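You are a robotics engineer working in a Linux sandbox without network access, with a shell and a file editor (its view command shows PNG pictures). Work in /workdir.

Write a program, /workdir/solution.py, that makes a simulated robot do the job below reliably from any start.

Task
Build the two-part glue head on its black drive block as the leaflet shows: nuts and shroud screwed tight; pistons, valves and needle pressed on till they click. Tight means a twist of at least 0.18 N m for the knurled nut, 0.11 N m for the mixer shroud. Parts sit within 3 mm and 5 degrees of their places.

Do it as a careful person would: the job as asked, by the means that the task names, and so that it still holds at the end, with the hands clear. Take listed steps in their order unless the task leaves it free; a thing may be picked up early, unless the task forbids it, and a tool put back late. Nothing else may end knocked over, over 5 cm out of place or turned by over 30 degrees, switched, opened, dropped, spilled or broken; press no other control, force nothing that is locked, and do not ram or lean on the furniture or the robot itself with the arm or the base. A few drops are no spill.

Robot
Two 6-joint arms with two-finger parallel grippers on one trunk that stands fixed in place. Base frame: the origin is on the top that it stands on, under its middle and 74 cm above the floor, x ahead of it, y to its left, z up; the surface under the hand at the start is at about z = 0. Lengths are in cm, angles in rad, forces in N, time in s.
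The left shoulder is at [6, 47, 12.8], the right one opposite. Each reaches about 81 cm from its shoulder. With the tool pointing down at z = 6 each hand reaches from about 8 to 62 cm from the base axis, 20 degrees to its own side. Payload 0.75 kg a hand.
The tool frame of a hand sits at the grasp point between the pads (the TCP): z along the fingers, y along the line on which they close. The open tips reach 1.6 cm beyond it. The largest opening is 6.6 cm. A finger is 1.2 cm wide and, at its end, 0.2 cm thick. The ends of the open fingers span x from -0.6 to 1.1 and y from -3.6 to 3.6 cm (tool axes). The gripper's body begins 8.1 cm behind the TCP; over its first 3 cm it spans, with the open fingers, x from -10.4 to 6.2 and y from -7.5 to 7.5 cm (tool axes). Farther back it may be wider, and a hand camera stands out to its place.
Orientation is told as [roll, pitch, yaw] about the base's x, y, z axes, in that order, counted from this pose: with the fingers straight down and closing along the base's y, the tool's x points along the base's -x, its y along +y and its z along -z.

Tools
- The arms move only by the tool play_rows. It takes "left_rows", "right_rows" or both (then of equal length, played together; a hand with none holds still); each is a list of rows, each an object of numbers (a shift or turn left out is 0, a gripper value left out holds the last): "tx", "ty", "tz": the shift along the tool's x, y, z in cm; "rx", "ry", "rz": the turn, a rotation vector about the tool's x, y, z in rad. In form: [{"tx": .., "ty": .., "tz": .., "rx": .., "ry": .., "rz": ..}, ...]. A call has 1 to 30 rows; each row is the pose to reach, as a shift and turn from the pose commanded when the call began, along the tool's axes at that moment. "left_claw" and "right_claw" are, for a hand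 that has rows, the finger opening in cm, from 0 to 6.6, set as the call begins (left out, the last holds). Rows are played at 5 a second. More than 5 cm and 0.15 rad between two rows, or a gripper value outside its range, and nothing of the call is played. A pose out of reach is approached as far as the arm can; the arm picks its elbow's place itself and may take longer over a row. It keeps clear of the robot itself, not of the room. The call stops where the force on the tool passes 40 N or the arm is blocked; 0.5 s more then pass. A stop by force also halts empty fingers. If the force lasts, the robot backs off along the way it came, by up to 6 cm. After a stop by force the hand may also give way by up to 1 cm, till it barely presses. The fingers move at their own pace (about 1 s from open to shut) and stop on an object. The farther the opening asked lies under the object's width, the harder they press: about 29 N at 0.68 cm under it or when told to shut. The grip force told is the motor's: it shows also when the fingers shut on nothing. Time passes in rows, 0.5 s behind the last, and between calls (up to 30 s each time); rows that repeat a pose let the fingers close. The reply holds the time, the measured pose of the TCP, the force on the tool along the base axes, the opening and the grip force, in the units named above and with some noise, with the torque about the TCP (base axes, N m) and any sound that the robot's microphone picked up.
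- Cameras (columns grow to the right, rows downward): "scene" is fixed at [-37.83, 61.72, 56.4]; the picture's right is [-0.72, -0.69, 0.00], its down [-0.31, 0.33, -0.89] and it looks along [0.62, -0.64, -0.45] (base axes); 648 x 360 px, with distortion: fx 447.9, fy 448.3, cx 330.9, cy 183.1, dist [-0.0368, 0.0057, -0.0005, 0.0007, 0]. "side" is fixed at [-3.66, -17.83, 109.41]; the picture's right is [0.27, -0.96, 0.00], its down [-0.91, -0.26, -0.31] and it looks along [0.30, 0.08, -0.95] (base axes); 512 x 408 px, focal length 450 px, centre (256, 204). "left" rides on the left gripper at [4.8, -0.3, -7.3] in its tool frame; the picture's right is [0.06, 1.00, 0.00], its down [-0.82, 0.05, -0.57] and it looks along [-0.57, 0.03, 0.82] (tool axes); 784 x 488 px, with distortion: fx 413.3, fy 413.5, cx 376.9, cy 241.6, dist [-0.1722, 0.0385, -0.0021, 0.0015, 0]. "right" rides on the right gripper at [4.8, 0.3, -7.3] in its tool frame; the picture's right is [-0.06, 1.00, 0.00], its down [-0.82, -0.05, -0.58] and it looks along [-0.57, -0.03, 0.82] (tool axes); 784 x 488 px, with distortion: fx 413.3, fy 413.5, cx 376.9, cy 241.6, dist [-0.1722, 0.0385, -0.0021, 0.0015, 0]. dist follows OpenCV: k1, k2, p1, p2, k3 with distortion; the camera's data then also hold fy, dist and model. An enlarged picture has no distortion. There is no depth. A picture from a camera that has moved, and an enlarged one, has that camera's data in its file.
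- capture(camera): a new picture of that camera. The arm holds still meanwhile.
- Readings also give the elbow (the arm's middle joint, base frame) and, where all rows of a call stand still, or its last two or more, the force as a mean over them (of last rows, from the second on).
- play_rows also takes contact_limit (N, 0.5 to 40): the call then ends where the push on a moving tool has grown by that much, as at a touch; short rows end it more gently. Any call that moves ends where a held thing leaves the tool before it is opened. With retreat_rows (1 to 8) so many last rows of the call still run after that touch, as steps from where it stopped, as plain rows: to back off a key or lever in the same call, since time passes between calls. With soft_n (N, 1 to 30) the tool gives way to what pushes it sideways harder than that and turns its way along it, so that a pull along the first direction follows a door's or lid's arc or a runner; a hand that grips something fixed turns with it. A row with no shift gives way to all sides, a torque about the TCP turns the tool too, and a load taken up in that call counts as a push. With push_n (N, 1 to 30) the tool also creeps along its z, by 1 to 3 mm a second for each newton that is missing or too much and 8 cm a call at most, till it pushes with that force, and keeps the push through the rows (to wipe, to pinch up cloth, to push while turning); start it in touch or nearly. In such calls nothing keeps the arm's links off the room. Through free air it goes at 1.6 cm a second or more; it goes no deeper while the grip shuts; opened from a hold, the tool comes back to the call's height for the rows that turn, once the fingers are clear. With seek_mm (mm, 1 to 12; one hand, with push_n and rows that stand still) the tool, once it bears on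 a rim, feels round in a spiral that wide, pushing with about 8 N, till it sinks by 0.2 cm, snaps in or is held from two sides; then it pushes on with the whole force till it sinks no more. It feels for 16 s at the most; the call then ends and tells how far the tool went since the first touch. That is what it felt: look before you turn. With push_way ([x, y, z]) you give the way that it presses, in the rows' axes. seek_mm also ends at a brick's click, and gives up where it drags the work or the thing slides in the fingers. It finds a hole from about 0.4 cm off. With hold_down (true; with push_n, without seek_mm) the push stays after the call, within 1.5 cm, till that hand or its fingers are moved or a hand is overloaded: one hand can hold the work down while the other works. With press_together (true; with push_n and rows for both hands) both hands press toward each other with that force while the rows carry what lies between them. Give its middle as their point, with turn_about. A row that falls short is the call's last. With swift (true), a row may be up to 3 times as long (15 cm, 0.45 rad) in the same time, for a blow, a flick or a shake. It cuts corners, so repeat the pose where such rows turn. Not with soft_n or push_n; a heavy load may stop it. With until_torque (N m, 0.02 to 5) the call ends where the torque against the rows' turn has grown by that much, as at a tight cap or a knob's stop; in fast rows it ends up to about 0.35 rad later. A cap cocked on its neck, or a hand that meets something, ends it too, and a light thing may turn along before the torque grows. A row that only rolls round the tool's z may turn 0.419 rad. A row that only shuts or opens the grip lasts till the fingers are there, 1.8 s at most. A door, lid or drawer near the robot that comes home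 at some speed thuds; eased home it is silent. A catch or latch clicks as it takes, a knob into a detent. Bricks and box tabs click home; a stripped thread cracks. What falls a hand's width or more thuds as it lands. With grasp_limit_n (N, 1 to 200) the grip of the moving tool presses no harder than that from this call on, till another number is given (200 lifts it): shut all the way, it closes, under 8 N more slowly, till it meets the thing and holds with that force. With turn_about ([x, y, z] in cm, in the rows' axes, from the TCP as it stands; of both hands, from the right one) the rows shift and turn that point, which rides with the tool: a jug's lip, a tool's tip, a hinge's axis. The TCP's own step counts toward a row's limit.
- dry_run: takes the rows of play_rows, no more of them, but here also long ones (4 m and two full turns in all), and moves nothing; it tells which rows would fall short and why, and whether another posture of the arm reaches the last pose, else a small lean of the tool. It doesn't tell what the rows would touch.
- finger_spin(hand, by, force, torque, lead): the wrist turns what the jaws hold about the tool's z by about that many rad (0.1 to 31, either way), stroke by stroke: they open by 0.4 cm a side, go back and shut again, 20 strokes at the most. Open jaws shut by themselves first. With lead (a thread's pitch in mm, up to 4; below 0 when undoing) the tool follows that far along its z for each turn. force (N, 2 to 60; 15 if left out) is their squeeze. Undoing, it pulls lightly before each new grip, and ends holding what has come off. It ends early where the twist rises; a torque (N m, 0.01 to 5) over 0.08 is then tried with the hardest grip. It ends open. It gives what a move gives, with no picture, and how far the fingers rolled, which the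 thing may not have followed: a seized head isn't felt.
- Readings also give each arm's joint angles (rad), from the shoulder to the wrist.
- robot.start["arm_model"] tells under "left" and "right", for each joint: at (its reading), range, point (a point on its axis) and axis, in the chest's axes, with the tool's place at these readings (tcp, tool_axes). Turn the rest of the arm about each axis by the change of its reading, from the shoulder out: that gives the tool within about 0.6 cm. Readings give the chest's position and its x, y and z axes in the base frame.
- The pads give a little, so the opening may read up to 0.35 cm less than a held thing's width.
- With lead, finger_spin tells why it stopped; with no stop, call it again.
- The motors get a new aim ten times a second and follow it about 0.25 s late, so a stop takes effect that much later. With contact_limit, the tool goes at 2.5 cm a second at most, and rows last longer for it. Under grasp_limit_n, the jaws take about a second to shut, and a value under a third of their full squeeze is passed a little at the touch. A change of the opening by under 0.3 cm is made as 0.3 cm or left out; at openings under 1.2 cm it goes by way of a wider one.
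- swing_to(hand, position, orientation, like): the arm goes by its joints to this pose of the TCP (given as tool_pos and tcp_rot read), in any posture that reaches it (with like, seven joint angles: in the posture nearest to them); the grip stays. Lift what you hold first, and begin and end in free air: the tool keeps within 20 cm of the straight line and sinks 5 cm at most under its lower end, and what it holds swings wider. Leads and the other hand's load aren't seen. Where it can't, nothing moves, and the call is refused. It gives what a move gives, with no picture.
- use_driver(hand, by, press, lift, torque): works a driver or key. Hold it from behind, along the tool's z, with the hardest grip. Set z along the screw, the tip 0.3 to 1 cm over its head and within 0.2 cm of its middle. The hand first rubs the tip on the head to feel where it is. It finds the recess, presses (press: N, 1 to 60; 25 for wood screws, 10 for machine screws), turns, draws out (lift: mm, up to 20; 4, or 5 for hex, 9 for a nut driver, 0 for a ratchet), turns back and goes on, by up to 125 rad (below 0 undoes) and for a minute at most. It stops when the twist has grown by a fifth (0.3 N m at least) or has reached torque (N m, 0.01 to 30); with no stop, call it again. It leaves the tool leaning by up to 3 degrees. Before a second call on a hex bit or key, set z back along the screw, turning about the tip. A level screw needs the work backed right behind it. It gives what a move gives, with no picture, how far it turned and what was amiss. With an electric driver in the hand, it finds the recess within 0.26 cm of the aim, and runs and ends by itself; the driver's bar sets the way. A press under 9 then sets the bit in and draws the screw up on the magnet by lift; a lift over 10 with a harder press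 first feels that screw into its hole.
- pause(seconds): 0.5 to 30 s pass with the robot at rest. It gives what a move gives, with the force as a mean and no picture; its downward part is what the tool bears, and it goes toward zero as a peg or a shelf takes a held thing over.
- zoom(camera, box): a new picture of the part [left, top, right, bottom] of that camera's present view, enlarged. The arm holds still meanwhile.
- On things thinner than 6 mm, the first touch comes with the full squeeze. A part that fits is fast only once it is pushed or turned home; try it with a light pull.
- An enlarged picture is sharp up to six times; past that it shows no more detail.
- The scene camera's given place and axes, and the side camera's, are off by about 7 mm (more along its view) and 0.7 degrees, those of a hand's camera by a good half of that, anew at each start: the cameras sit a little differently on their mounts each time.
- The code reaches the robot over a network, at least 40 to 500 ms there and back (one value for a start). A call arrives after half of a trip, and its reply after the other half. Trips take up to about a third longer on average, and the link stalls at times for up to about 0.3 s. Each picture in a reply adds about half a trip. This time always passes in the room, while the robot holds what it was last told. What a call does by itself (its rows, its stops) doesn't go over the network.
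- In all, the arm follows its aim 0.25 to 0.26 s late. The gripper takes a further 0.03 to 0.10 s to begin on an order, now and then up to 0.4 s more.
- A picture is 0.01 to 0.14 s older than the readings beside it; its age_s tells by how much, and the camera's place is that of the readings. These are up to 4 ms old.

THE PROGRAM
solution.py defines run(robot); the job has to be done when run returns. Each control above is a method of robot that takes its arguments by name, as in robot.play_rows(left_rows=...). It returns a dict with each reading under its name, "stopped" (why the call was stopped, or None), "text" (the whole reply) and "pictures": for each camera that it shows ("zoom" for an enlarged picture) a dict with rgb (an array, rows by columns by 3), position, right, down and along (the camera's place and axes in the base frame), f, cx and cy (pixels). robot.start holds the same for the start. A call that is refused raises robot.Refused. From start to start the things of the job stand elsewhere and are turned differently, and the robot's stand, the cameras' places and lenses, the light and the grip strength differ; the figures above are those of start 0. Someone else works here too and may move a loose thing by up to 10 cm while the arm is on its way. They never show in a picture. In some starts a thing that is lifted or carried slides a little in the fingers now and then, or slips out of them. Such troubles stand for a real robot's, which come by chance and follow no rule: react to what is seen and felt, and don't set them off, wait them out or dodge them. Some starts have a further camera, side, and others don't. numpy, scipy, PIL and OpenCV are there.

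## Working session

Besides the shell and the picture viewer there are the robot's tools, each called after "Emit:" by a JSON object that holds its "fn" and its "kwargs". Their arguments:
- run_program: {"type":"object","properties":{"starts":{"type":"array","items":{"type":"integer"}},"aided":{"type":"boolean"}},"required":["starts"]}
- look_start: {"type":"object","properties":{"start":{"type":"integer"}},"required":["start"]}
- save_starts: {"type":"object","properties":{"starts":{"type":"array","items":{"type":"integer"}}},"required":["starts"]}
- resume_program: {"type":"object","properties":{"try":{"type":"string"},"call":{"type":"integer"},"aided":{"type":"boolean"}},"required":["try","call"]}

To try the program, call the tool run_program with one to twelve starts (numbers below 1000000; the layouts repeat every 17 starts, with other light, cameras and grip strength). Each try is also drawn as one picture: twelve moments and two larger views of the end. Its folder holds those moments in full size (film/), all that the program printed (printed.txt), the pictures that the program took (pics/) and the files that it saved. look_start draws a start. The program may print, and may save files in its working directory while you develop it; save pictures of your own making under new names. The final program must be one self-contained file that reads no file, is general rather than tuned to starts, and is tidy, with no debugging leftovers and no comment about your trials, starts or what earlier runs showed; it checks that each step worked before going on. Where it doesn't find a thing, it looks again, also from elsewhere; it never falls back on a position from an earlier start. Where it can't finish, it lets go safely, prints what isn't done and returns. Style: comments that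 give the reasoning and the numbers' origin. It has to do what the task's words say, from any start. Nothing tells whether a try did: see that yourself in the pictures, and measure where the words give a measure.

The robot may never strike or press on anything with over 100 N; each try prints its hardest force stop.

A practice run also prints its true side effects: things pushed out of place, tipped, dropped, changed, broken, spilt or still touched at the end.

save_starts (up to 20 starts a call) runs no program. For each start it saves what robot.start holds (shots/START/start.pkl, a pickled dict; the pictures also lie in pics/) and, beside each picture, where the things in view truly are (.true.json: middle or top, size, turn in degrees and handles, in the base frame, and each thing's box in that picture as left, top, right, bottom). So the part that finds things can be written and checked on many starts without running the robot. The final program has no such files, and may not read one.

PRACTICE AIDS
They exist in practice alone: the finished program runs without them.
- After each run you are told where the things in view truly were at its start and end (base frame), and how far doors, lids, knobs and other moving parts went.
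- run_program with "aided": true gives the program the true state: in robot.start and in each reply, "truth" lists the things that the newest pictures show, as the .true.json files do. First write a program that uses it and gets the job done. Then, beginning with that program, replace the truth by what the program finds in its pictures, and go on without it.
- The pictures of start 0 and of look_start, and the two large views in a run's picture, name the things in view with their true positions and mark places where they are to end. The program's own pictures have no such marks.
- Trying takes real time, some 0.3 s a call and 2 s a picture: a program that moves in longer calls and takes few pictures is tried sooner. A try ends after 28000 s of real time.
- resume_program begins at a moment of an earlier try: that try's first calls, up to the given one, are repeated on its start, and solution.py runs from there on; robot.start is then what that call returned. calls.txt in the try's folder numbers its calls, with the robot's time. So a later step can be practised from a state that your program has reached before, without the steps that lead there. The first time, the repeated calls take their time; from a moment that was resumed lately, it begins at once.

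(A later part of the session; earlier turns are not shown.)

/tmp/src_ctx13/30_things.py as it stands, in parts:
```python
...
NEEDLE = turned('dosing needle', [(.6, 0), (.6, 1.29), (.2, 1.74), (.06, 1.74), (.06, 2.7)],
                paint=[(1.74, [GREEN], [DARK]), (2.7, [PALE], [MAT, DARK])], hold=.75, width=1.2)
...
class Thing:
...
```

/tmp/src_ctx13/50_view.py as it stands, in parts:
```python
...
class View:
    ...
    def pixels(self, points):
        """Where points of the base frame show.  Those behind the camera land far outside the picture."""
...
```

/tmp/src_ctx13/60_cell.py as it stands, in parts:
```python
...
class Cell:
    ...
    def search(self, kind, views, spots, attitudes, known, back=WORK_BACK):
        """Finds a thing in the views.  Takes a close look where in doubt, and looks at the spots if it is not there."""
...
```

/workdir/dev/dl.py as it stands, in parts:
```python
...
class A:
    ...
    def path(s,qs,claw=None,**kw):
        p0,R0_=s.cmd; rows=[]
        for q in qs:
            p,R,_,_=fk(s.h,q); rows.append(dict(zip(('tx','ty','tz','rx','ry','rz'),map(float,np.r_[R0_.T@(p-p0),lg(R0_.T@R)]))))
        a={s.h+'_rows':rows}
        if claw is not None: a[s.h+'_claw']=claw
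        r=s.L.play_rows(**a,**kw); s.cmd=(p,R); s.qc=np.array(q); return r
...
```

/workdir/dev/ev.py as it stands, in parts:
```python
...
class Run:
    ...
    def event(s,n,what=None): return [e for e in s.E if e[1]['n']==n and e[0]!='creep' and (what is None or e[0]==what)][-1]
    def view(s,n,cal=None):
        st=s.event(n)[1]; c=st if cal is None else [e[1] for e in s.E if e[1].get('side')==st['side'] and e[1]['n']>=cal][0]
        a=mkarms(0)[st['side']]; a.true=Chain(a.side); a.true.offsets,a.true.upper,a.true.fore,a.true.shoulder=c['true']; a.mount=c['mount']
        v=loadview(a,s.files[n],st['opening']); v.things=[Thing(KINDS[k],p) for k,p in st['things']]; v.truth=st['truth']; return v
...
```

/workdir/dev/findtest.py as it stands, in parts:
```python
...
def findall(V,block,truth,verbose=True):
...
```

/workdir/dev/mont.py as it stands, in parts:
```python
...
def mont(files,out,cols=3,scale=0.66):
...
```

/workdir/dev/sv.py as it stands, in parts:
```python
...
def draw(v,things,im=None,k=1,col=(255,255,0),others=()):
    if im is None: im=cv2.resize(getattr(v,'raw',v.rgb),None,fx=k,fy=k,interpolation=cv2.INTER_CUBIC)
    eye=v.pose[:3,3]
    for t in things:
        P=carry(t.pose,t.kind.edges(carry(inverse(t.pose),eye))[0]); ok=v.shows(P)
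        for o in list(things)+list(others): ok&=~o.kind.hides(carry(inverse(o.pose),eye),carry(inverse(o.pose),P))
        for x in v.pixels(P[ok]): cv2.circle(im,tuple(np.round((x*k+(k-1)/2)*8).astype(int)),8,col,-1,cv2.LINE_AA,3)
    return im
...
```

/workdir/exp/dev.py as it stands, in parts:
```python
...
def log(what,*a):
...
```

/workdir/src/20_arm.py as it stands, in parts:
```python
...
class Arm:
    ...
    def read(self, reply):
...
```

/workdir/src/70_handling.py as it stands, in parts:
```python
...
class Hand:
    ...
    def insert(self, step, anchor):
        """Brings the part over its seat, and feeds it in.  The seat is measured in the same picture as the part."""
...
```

```bash
cd /workdir && cat > dev/needle.py <<'E'
import glob,re,sys,numpy as np
np.set_printoptions(precision=2,suppress=True)
rows=[]
for f in sorted(sum((glob.glob('/workdir/runs/%s/log.txt'%p) for p in sys.argv[1].split()),[])):
    L=open(f).read().split('\n')
    I=[i for i,l in enumerate(L) if 'PLAN '+sys.argv[2] in l and l.endswith('seat')]
    for i in I:
        seg=[]
        for l in L[i+1:]:
            if ' PLAN ' in l: break
            seg.append(l)
        h=[l for l in seg if 'in hand' in l]; a=[l for l in seg if 'anchor' in l]
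        if not a: continue
        g=lambda l:(float(re.search(r'q ([\d.]+)',l)[1]),int(re.search(r' a (\d+)',l)[1]),[np.array(x.split(),float) for x in re.findall(r'\[(.*?)\]',l)])
        lean=int(re.search(r'lean (-?\d+)',L[i])[1]); T=[l.split("'")[-2][3:] for l in seg if 'TROUBLE' in l]
        rows.append((lean,f.split('/')[-2],h[0].split()[0],g(h[0]),g(a[0]),T))
rows.sort(key=lambda r:r[0])
import itertools
for lean,G in itertools.groupby(rows,lambda r:r[0]):
    G=list(G); E=np.array([r[3][2][2] for r in G if len(r[3][2])>2]); 
    print('lean',lean,len(G),'troubles',sum(bool(r[5]) for r in G),'anchor ok',sum(r[4][0]>.35 for r in G),'err',np.median(E,0),'lat 50/90',np.percentile(np.hypot(*E[:,:2].T),[50,90]))
    for r in G:
        if r[5] or lean<0 and len(sys.argv)>3: print('    ',r[1],r[2],'q',r[3][0],r[3][2][0],r[3][2][1],r[3][2][2:] ,'anchor',r[4][:2],r[5][:2],len(r[5]))
E
python3 dev/needle.py '03[1-9]_* 04*' dosing 1 | cut -c1-200
```

```text
lean -68 73 troubles 9 anchor ok 0 err [ 0.06 -0.01 -0.12] lat 50/90 [0.09 0.19]
     032_start34 582 q 0.37 [-0.42  0.01 -0.08] [ 0.2  0.1 -0.6] [array([ 0.05, -0.08,  1.59])] anchor (0.0, 0) ['did not go in', 'did not go in'] 3
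     032_start34 613 q 0.42 [ 0.02 -0.02  0.01] [ 0.1 -0.1 -0.2] [array([ 0.02, -0.02,  1.23])] anchor (0.0, 0) ['did not go in', 'did not go in'] 3
     032_start34 641 q 0.38 [ 0.04 -0.01 -0.01] [ 0.  -0.1 -0. ] [array([ 0.08, -0.12,  1.18])] anchor (0.0, 0) ['did not go in', 'did not go in'] 3
     032_start36 528 q 0.68 [-0.1   0.01 -0.01] [ 0.1 -0.4 -0.3] [array([ 0.09, -0.01, -0.07])] anchor (0.0, 0) [] 0
     032_start37 581 q 0.67 [0.09 0.01 0.01] [-0.   0.4  0. ] [array([ 0.08, -0.09, -0.14])] anchor (0.0, 0) [] 0
     032_start40 599 q 0.63 [-0.11  0.01 -0.1 ] [-0.1 -0.4  0.3] [array([ 0.06,  0.1 , -0.11])] anchor (0.0, 0) [] 0
     032_start41 608 q 0.69 [ 0.04 -0.    0.05] [-0.2 -0.   0.4] [array([ 0.02,  0.07, -0.13])] anchor (0.0, 0) [] 0
     032_start42 533 q 0.66 [ 0.07 -0.01  0.09] [ 0.   0.2 -0.1] [array([-0.  , -0.05, -0.11])] anchor (0.0, 0) [] 0
     032_start43 538 q 0.7 [ 0.02 -0.01 -0.02] [ 0.   0.4 -0.1] [array([ 0.09,  0.02, -0.05])] anchor (0.0, 0) [] 0
     032_start44 522 q 0.74 [ 0.07 -0.01  0.01] [ 0.  -0.4 -0.1] [array([ 0.1 , -0.06, -0.17])] anchor (0.0, 0) [] 0
     033_start46 600 q 0.69 [-0.08  0.03  0.01] [ 0.1 -0.4 -0.4] [array([ 0.03, -0.06, -0.34])] anchor (0.0, 0) [] 0
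     033_start47 603 q 0.75 [-0.12  0.    0.13] [ 0.1  0.3 -0.2] [array([ 0.07,  0.01, -0.09])] anchor (0.0, 0) [] 0
     033_start48 532 q 0.59 [-0.06  0.02  0.07] [-0.1  0.2  0.3] [array([-0.03,  0.01, -0.13])] anchor (0.0, 0) [] 0
     033_start49 523 q 0.72 [0.08 0.01 0.02] [-0.   0.1  0.1] [array([-0.  ,  0.01, -0.14])] anchor (0.0, 0) [] 0
     033_start50 541 q 0.76 [-0.05 -0.    0.03] [ 0.4 -0.2 -1. ] [array([ 0.06, -0.03, -0.15])] anchor (0.0, 0) [] 0
     033_start54 503 q 0.71 [ 0.15  0.01 -0.08] [ 0.1  0.3 -0.2] [array([ 0.06, -0.01, -0.09])] anchor (0.0, 0) [] 0
     033_start55 540 q 0.69 [0.   0.   0.08] [ 0.1  0.3 -0.3] [array([ 0.06, -0.04, -0.27])] anchor (0.0, 0) [] 0
     033_start57 525 q 0.72 [-0.19 -0.01  0.08] [ 0.1  0.2 -0.2] [array([-0.04,  0.02, -0.11])] anchor (0.0, 0) [] 0
     035_start53 543 q 0.65 [ 0.11  0.01 -0.05] [ 0.1 -0.7 -0.2] [array([ 0.12,  0.09, -0.13])] anchor (0.0, 0) [] 0
     035_start59 535 q 0.63 [ 0.04 -0.06  0.18] [-0.4  0.2  1. ] [array([ 0.02, -0.02, -0.3 ])] anchor (0.0, 0) [] 0
     035_start61 529 q 0.76 [-0.05 -0.02 -0.01] [ 0.1 -4.4 -0.1] [array([ 0.11, -0.05, -0.09])] anchor (0.0, 0) [] 0
     035_start62 608 q 0.66 [-0.08  0.03  0.  ] [ 0.   0.4 -0.1] [array([-0.05, -0.03, -0.17])] anchor (0.0, 0) [] 0
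     035_start63 525 q 0.66 [ 0.01 -0.01  0.17] [ 0.1  0.2 -0.3] [array([-0.07,  0.03, -0.09])] anchor (0.0, 0) [] 0
     035_start64 561 q 0.74 [-0.   -0.    0.07] [-0.1  0.2  0.3] [array([ 0.14, -0.01, -0.08])] anchor (0.0, 0) [] 0
     035_start65 543 q 0.73 [0.14 0.02 0.11] [-0.2 -0.6  0.6] [array([ 0.12,  0.03, -0.12])] anchor (0.0, 0) [] 0
     035_start66 507 q 0.71 [ 0.04 -0.   -0.03] [-0.1 -0.1  0.3] [array([ 0.08, -0.06, -0.18])] anchor (0.0, 0) [] 0
     035_start67 664 q 0.72 [ 0.02 -0.01  0.06] [ 0.3 -0.1 -0.7] [array([ 0.08,  0.04, -0.12])] anchor (0.0, 0) [] 0
     035_start70 557 q 0.59 [ 0.11 -0.02  0.04] [ 0.  -0.6 -0.1] [array([ 0.17,  0.16, -0.17])] anchor (0.0, 0) [] 0
     036_start60 537 q 0.7 [-0.17 -0.01 -0.05] [ 0.2  0.2 -0.4] [array([ 0.11, -0.03, -0.16])] anchor (0.0, 0) [] 0
     036_start68 563 q 0.73 [-0.   -0.    0.01] [-0.  -0.1  0.1] [array([-0.03, -0.07, -0.03])] anchor (0.0, 0) [] 0
     036_start71 535 q 0.71 [-0.03  0.03  0.12] [ 0.1  0.1 -0.2] [array([ 0.06, -0.02, -0.08])] anchor (0.0, 0) [] 0
     036_start72 583 q 0.65 [ 0.11 -0.02 -0.06] [ 0.1 -0.1 -0.2] [array([ 0.08, -0.01, -0.14])] anchor (0.0, 0) [] 0
     036_start74 528 q 0.64 [-0.02  0.01  0.09] [-0.  -1.2  0.1] [array([ 0.14,  0.18, -0.15])] anchor (0.0, 0) [] 0
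     036_start75 473 q 0.69 [-0.08 -0.01 -0.09] [ 0.1 -0.1 -0.3] [array([ 0.08,  0.02, -0.16])] anchor (0.0, 0) [] 0
     036_start76 536 q 0.72 [0.06 0.   0.04] [-0.  -0.3  0.1] [array([ 0.07, -0.04, -0.12])] anchor (0.0, 0) [] 0
     036_start77 539 q 0.66 [-0.05  0.02 -0.  ] [ 0.  -0.4 -0.1] [array([ 0.08, -0.05, -0.17])] anchor (0.0, 0) [] 0
     036_start78 549 q 0.68 [-0.11 -0.02  0.15] [ 0.1 -5.9 -0.1] [array([ 0.05, -0.04, -0.08])] anchor (0.0, 0) [] 0
     038_start15 612 q 0.72 [-0.    0.01 -0.01] [ 0.1 -0.3 -0.2] [array([ 0.04, -0.09, -0.23])] anchor (0.0, 0) [] 0
     038_start7 606 q 0.74 [-0.   -0.01  0.06] [-0.  -0.2  0. ] [array([ 0.06, -0.08, -0.21])] anchor (0.0, 0) [] 0
     039_start10 614 q 0.65 [-0.13 -0.02  0.12] [-0.1  0.8  0.3] [array([-0.02,  0.05, -0.11])] anchor (0.0, 0) [] 0
     039_start2 690 q 0.76 [ 0.04  0.01 -0.06] [-0.1 -0.2  0.2] [array([ 0.13,  0.01, -0.1 ])] anchor (0.0, 0) [] 0
     039_start3 881 q 0.76 [ 0.01 -0.01  0.08] [-0.   0.2  0.1] [] anchor (0.0, 0) [] 0
     039_start6 837 q 0.67 [0.05 0.   0.24] [ 0.   0.3 -0.1] [array([ 0.08,  0.11, -0.33])] anchor (0.0, 0) [] 0
     040_start12 713 q 0.62 [0.09 0.01 0.08] [ 0.2 -0.3 -0.4] [array([ 0.14, -0.05, -0.03])] anchor (0.0, 0) [] 0
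     040_start13 681 q 0.73 [ 0.1  -0.01  0.04] [ 0.3 -0.1 -0.6] [array([ 0.01, -0.03, -0.07])] anchor (0.0, 0) [] 0
     040_start15 724 q 0.73 [ 0.02  0.04 -0.  ] [ 0.1 -0.3 -0.4] [array([ 0.03, -0.12, -0.38])] anchor (0.0, 0) [] 0
     040_start16 672 q 0.62 [-0.09 -0.01  0.14] [-0.   0.4  0. ] [array([-0.05, -0.  , -0.11])] anchor (0.0, 0) [] 0
     040_start4 871 q 0.65 [-0.08 -0.01  0.18] [-0.   0.2  0.1] [array([-0.06,  0.02, -0.17])] anchor (0.0, 0) [] 0
     040_start5 685 q 0.76 [-0.05  0.01  0.12] [ 0.2  0.  -0.4] [array([ 0.04,  0.13, -0.21])] anchor (0.0, 0) [] 0
     040_start9 831 q 0.72 [-0.1   0.    0.11] [-0.1 -0.1  0.4] [array([-0.05, -0.1 , -0.18])] anchor (0.0, 0) [] 0
     041_start100 523 q 0.61 [-0.01 -0.02  0.07] [ 0.   0.4 -0. ] [array([ 0.08, -0.01, -0.09])] anchor (0.0, 0) [] 0
     041_start101 559 q 0.68 [ 0.03  0.01 -0.12] [ 0.  -0.7 -0.1] [array([ 0.02,  0.03, -0.11])] anchor (0.0, 0) [] 0
     041_start102 572 q 0.66 [0.01 0.02 0.06] [-0.2 -0.7  0.5] [array([ 0.12, -0.05, -0.08])] anchor (0.0, 0) [] 0
     041_start92 517 q 0.71 [-0.05 -0.01  0.04] [ 0.  -0.5 -0.1] [array([-0.04, -0.01, -0.09])] anchor (0.0, 0) [] 0
     041_start93 775 q 0.77 [ 0.04 -0.04  0.04] [ 0.2  0.2 -0.4] [array([ 0.04,  0.01, -0.14])] anchor (0.0, 0) [] 0
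     041_start94 566 q 0.75 [-0.01  0.02 -0.03] [-0.  -0.9  0. ] [array([ 0.05, -0.08, -0.03])] anchor (0.0, 0) [] 0
     041_start95 504 q 0.67 [-0.05 -0.01  0.04] [ 0.1 -1.  -0.3] [array([ 0.09, -0.07, -0.1 ])] anchor (0.0, 0) [] 0
     041_start97 560 q 0.73 [0.06 0.01 0.  ] [ 0.1 -0.1 -0.2] [array([ 0.04, -0.04, -0.05])] anchor (0.0, 0) [] 0
     041_start98 798 q 0.75 [-0.05  0.01 -0.02] [ 0.3  0.3 -0.7] [array([ 0.08, -0.06, -0.1 ])] anchor (0.0, 0) [] 0
     041_start99 559 q 0.65 [0.06 0.02 0.09] [ 0.3 -0.8 -0.6] [array([-0.01,  0.06, -0.1 ])] anchor (0.0, 0) [] 0
     044_start104 583 q 0.76 [ 0.12  0.   -0.  ] [ 0.1  0.1 -0.2] [array([ 0.1 , -0.01, -0.14])] anchor (0.0, 0) [] 0
     044_start105 559 q 0.72 [ 0.09  0.   -0.05] [ 0.4 -0.1 -1. ] [array([ 0.09, -0.05, -0.11])] anchor (0.0, 0) [] 0
     044_start106 563 q 0.71 [ 0.04 -0.01 -0.04] [ 0.  -0.1 -0.1] [array([ 0.07, -0.04, -0.14])] anchor (0.0, 0) [] 0
     044_start108 554 q 0.69 [-0.07 -0.06  0.04] [-0.1 -1.1  0.3] [array([ 0.1 ,  0.19, -0.39])] anchor (0.0, 0) ['did not go home', 'did not go home'] 5
     044_start108 647 q 0.56 [ 0.05 -0.05  0.12] [-0.  -0.6  0.1] [array([-0.05,  0.27, -0.33])] anchor (0.0, 0) ['did not go home', 'slipped out of the fingers'] 3
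     044_start108 704 q 0.7 [ 0.21 -0.05 -0.07] [-0.3 -0.8  0.7] [array([ 0.07,  0.18, -0.38])] anchor (0.0, 0) ['did not go home', 'did not go home'] 5
     044_start108 777 q 0.58 [-0.12 -0.07  0.1 ] [-0.2 -0.9  0.4] [array([ 0.15,  0.2 , -0.35])] anchor (0.0, 0) ['did not go home', 'slipped out of the fingers'] 3
     044_start109 659 q 0.72 [ 0.09 -0.    0.01] [-0.1  0.   0.3] [array([ 0.04, -0.12, -0.19])] anchor (0.0, 0) [] 0
     044_start110 638 q 0.69 [ 0.03 -0.    0.05] [ 0.3 -0.1 -0.7] [array([ 0.06,  0.05, -0.17])] anchor (0.0, 0) [] 0
     044_start111 578 q 0.58 [-0.41  0.01  0.64] [ 0.1  0.1 -0.1] [array([-0.49,  0.21, -0.24])] anchor (0.0, 0) ['did not go home', 'did not go home'] 5
     044_start111 650 q 0.61 [-0.44  0.    0.61] [ 0.1 -0.3 -0.2] [array([-0.34,  0.17, -0.31])] anchor (0.0, 0) ['did not go home', 'slipped out of the fingers'] 10
     044_start112 502 q 0.74 [0.01 0.   0.07] [-0.1 -0.3  0.3] [array([-0.03, -0.1 , -0.02])] anchor (0.0, 0) [] 0
     044_start115 597 q 0.68 [ 0.13 -0.01 -0.05] [ 0.1 -0.1 -0.2] [array([ 0.02, -0.02,  0.01])] anchor (0.0, 0) [] 0
lean 68 30 troubles 1 anchor ok 30 err [ 0.08  0.01 -0.01] lat 50/90 [0.08 0.18]
     032_start39 517 q 0.68 [-0.    0.02  0.02] [-0.1 -0.4 -0.3] [array([0.13, 0.02, 0.08])] anchor (0.63, 34) ['did not go in'] 1
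```

```bash
cd /workdir && cat > /tmp/s.py <<'E'
import sys; sys.path.insert(0,'/workdir/dev')
from ev import *
ims=[]
for name,n in(('044_start108',554),('044_start111',578),('044_start111',650)):
    r=Run(name); v=r.view(n); e=r.event(n,'in hand')[2]
    c=v.pixels(Thing(NEEDLE,e['pose']).middle).astype(int); k=4
    ims.append(cv2.resize(v.raw,(560,349)))
    for key in 'prior','pose':
        im=draw(v,[Thing(NEEDLE,e[key])],k=k); ims.append(np.pad(im,((400,400),(400,400),(0,0)))[c[1]*k+400-175:c[1]*k+400+174,c[0]*k+400-280:c[0]*k+400+280])
mont(ims,'/tmp/a.png',3,.8)
E
OMP_NUM_THREADS=1 python3 /tmp/s.py
```

```text
(no output)
```

```bash
cd /workdir && wc -l src/*.py && ls runs | tail -15
```

```text
    19 src/00_head.py
   130 src/10_geometry.py
   261 src/20_arm.py
   223 src/30_things.py
   124 src/35_room.py
   174 src/40_grasps.py
   124 src/50_view.py
    62 src/55_fit.py
   199 src/56_find.py
    39 src/58_calibrate.py
   214 src/60_cell.py
   215 src/70_handling.py
   149 src/75_screwing.py
   212 src/80_job.py
  2145 total
043_start93
043_start97
043_start98
044_start104
044_start105
044_start106
044_start107
044_start108
044_start109
044_start110
044_start111
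044_start112
044_start113
044_start114
044_start115
```

View /tmp/a.png

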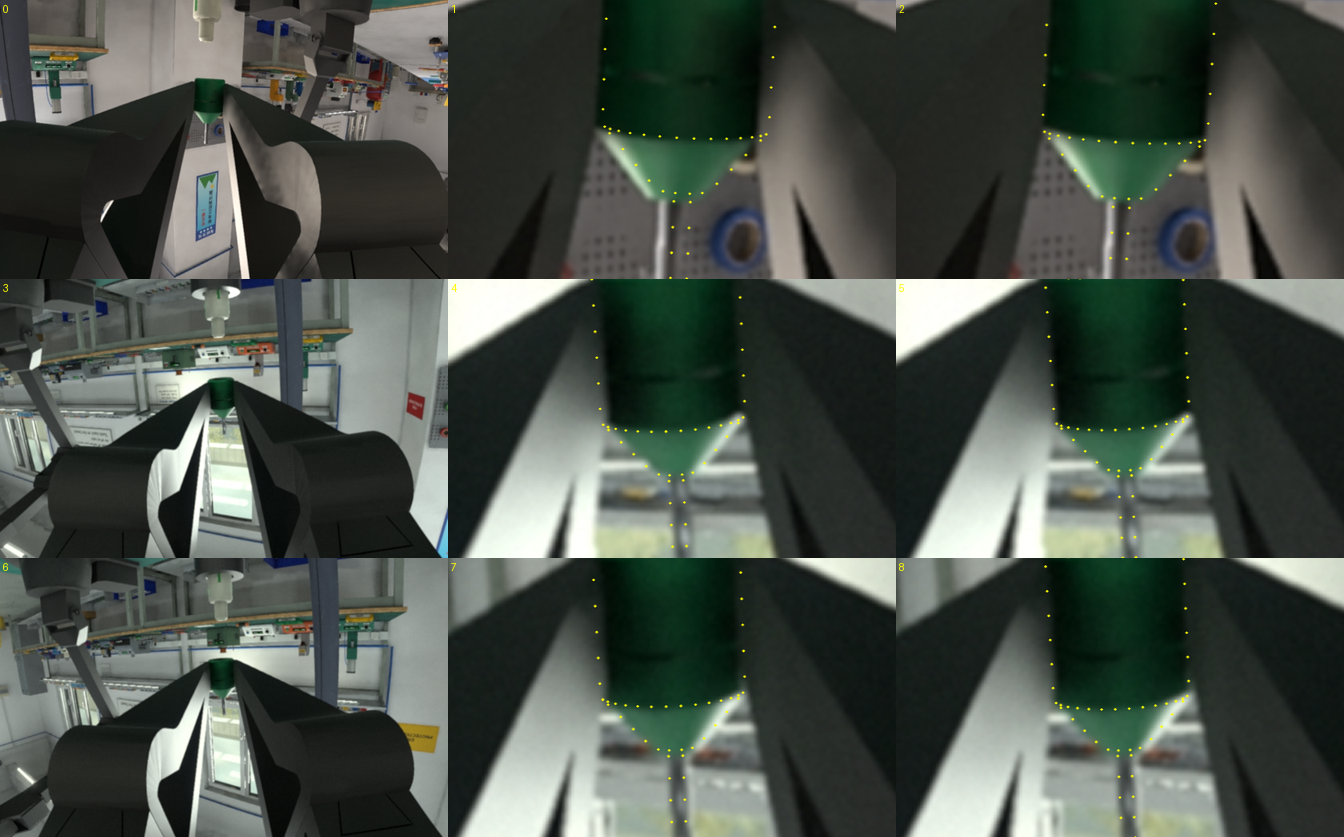

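```bash
cd /workdir && cat src/70_handling.py
```

```text
# ---------------------------------------------------------------- handling a part

HOVER = 1.3   # how high a part's foot stops over its seat's mouth while it is measured
# Snaps take about 12 N, and from about 17 N on a part slides between the pads.
GRIP_BEARS = 14.5


class Lost(Trouble):
    """A part is not where it was thought to be."""


def widest(arm, room, tool, width):
    """The opening that leaves most room on both sides of the fingers at this tool pose."""
    openings = np.minimum(width + np.array([SPARE, 1.2, 2.]), OPEN)
    clear = room.clearance(arm, np.tile(arm.solve(tool), (3, 1)), openings)
    return openings[np.argmax(np.minimum(clear, (openings - width) / 2) + 1e-3 * openings)]


def lookout(arm, room, above, part, opening):
    """A posture at or behind the pose above a part, from which the camera has the part well in its picture."""
    for back in 0, 2, 4, 7:
        tool = above @ pose(-back * Z)
        _, y, z = carry(inverse(tool @ arm.mount), part.middle)
        q = arm.solve(tool)
        if abs(y / z) < .36 and joint_room(q) > 0 and (not back or room.clearance(arm, q, opening)[0] > .5):
            return q
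    return arm.solve(above)


class Hand:
    """One arm at work on one part, from taking it to letting it go."""

    def __init__(self, cell, part, plan):
        self.cell, self.part, self.plan, self.arm = cell, part, plan, plan.arm
        self.held = None   # the part's pose in the tool's frame
        self.width = 0.    # the opening with the part between the pads
        self.misses = 0    # how often it has been brought to its seat without finding the way in
        self.room = cell.room(part)

    def take(self):
        """Takes a last look at the part, grips and lifts it.  Tells False if the plan no longer fits its place."""
        cell, arm, part, plan = self.cell, self.arm, self.part, self.plan
        tool = plan.start @ plan.grasp.pose
        opening = widest(arm, self.room, tool, plan.grasp.width)
        cell.park(cell.other(arm))
        cell.travel(arm, lookout(arm, self.room, way_up(tool, plan.lift)[-1], part, opening), opening)
        view = cell.picture(arm)
        fit = examine(part, view, cell.known(part))
        log('before', part, fit, view)  # DEV
        if fit.quality < .35:
            raise Lost('it is not where it was')
        moved, part.pose = fit.pose @ inverse(part.pose), fit.pose
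        plan.start, before, tool = moved @ plan.start, tool, moved @ tool
        way = way_up(tool, plan.lift)
        if (np.linalg.norm(gap(tool, before) * np.repeat([1, 3], 3)) > .8
                or joint_room(arm.solve(np.array([tool, *way]))).min() < -.01):
            return False
        for waypoint in way[:-1]:
            arm.slide(waypoint)
        if not arm.arrive(tool):
            self.let_go(opening, plan.lift)
            raise Lost('the fingers did not get round it')
        held = inverse(arm.tool()) @ plan.start
        if plan.grasp.makeshift and is_lying(plan.start):   # the pads square it up; it is laid down that much turned
            between = heading_of(arm.tool()[:3, 1]) - heading_of(plan.start[:3, 2])
            askew = (between + np.pi / 4) % (np.pi / 2) - np.pi / 4
            start, plan.goal = (swung(where, Z * plan.grasp.hold, askew) for where in (plan.start, plan.goal))
            held = inverse(arm.tool()) @ start
        arm.grip(0, 5, grasp_limit_n=200)
        log('gripped', part, arm, tool)  # DEV
        least = .8 if plan.grasp.makeshift else plan.grasp.width - .45
        if not least < arm.opening < plan.grasp.width + .2:
            self.let_go(opening, plan.lift)
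            raise Lost('the fingers did not shut on it')
        # Shutting has drawn it to the middle between the pads.
        self.held, self.width = shifted(held, -Y * carry(held, Z * plan.grasp.hold)[1]), arm.opening
        for waypoint in way:
            arm.slide(waypoint, 2)
        return True

    def holds(self):
        return self.held is not None and self.arm.opening > min(self.width - .3, .5 * self.width)

    def bring(self, where, height):
        """Carries the part to above a place, and sees there how it now sits in the fingers.  Gives the view."""
        arm = self.arm
        for more in 0, 6:   # a tie rod may stand between the camera and the part
            above = shifted(where @ inverse(self.held), Z * (height + more))
            self.cell.travel(arm, arm.reach_for([above])[0], holding=(self.part, self.held))
            if not self.holds():
                raise Lost('it slipped out of the fingers')
            view = self.cell.picture(arm)
            fit = self.in_fingers(view)
            if fit.quality > (.2 if self.part.kind is MIXER else .33):   # the mixer's edges are faint
                self.held = inverse(view.tool) @ fit.pose
                return view
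        raise Trouble('it is not seen in the fingers')

    def in_fingers(self, view):
        """Fits the held part.  Between the pads it can shift, and swivel about the line on which they close."""
        part = Thing(self.part.kind, view.tool @ self.held)
        pinch = pose(carry(part.pose, Z * self.plan.grasp.hold), view.tool[:3, :3])
        fit = Fit(part, [view], pinch, [.15, .05, .1, .015, .02, .015], starts=32)
        for play in [.4, .05, .55, .015, .02, .015], [.35, .05, .45, .015, .22, .015]:
            wide = Fit(part, [view], pinch, play, starts=128)
            if wide.quality > fit.quality + .045:   # more than the added freedom gains by chance
                fit = wide
        log('in hand', self.part, fit, view)  # DEV
        return fit

    def tool_for(self, where):
        """The tool pose that puts the part at a place."""
        tool = where @ inverse(self.held)
        q = self.arm.solve(tool)
        if joint_room(q) < -.03 or self.room.clearance(self.arm, q, self.arm.opening)[0] < -.35:
            raise Trouble('it has slid too far in the fingers')
        return tool

    def let_go(self, opening, rise):
        arm, self.held = self.arm, None
        arm.relax()
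        arm.grip(opening, 3)
        for waypoint in way_up(arm.tool(), rise):
            arm.slide(waypoint, 2)

    def leave(self, where, rise):
        """Lets go of the part, which is to stay at this place."""
        self.part.pose = where
        self.let_go(widest(self.arm, self.room, self.arm.tool(), self.plan.grasp.width), rise)

    def set_down(self, where, rise):
        """Puts the part on the table.  If the hand can't make up for how it has slid, it rights itself there."""
        self.bring(where, 2.)
        try:
            tool = self.tool_for(where)
        except Trouble:
            tool = where @ self.plan.grasp.pose
            tool = shifted(tool, -Z * min(carry(tool @ self.held, self.part.kind.rims[:, 0])[:, 2].min(), 0))
        self.arm.creep(tool, .1, self.held[:3, 3])
        self.leave(where, rise)

    def put_back(self):
        """Returns the part to where it was taken from, by feel, as it isn't known just how it is held."""
        arm, where, lift = self.arm, self.plan.start, self.plan.lift
        tool = where @ self.plan.grasp.pose
        *low, high = way_up(tool, lift)
        try:
            self.cell.travel(arm, arm.solve(high), holding=(self.part, self.held))
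            for waypoint in low:
                arm.slide(waypoint)
        except Trouble:   # then onto whatever is below
            tool = shifted(arm.tool(), Z * (tool - arm.tool())[2, 3])
            where = tool @ self.held
        height = (arm.tool() - tool)[2, 3]
        try:
            while height > .25 and arm.bearing() < TOUCH:
                height = max(height - .5, 0)
                arm.slide(shifted(tool, Z * height))
        finally:
            self.leave(where, lift)

    def insert(self, step, anchor):
        """Brings the part over its seat, and feeds it in.  The seat is measured in the same picture as the part."""
        arm, part, seat = self.arm, self.part, self.plan.goal
        view = self.bring(seat, step.entry + HOVER)
        others = self.cell.known(part) + [Thing(part.kind, view.tool @ self.held)]
        fit = Fit(anchor, [view], view.pose, [.1, .1, .1, .004, .004, .004], others)
        log('anchor', anchor, fit, view)  # DEV
        if fit.quality > GOOD_FIT - .1:
            seat = fit.pose @ inverse(anchor.pose) @ seat
        # After two misses the measurement is in doubt, most of all along the line of sight.
        aside = unit(view.pose[:3, 2] * [1, 1, 0]) * .16 * (0, 0, 1, -1)[self.misses % 4]
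        self.misses += 1
        goal, foot = self.tool_for(shifted(seat, aside)), self.held[:3, 3]
        arm.clicked = False
        arm.creep(shifted(goal, Z * (step.entry + .25)), .04, foot)
        for depth in -.03, .2:
            if arm.bearing() < TOUCH:
                arm.nudge(shifted(goal, Z * (step.entry - depth)), foot)
            log('entry', part, arm, goal, foot)  # DEV

        def height():
            return -arm.miss(goal, foot)[2]

        def mind_lean():   # at 1.5 mm of drift a valve leans by 5 degrees: it wedges, and buckles if pressed on
            if part.kind.fussy and not arm.clicked and np.hypot(*arm.miss(goal, foot)[:2]) > .15 + .1 * (height() < .3):
                self.misses -= 1
                raise Trouble('it leans in its hole')

        # A soft arm that is sent 6 mm on presses with a few newtons only, if the part stands on a rim.
        for level in np.linspace(max(step.entry - .6, step.rest), step.rest, 1 + int(step.entry / 2)):
            arm.follow(arm.line(shifted(goal, Z * level), .38), .4, free=False)
            log('down', part, arm, goal, foot)  # DEV
            if height() > level + .3 and not arm.clicked:
                if step.clicks or arm.bearing() < 7 or height() < step.entry - .15:   # or it would tip off the rim
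                    arm.press(8, goal, foot)
                log('shove', part, arm, goal, foot)  # DEV
                if height() > max(level + .3, step.entry - .25) and not arm.clicked:
                    raise Trouble('it did not go in')
        for force in step.forces:
            mind_lean()
            if step.clicks:
                over = arm.clicked or height() < -.2 or step.stays and arm.bearing() > GRIP_BEARS
            else:
                over = height() < step.rest + .12
            if over:
                break
            arm.press(force, goal, foot)
            log('press %d' % force, part, arm, goal, foot)  # DEV
        if not (arm.clicked or (step.stays and height() < step.stays if step.clicks else height() < step.rest + .3)):
            raise Trouble('it did not go home')
        try:
            self.leave(shifted(self.plan.goal, Z * (.4 if step.clicks else step.rest)), self.plan.rise)
        finally:
            part.home = step.clicks and arm.clicked
```

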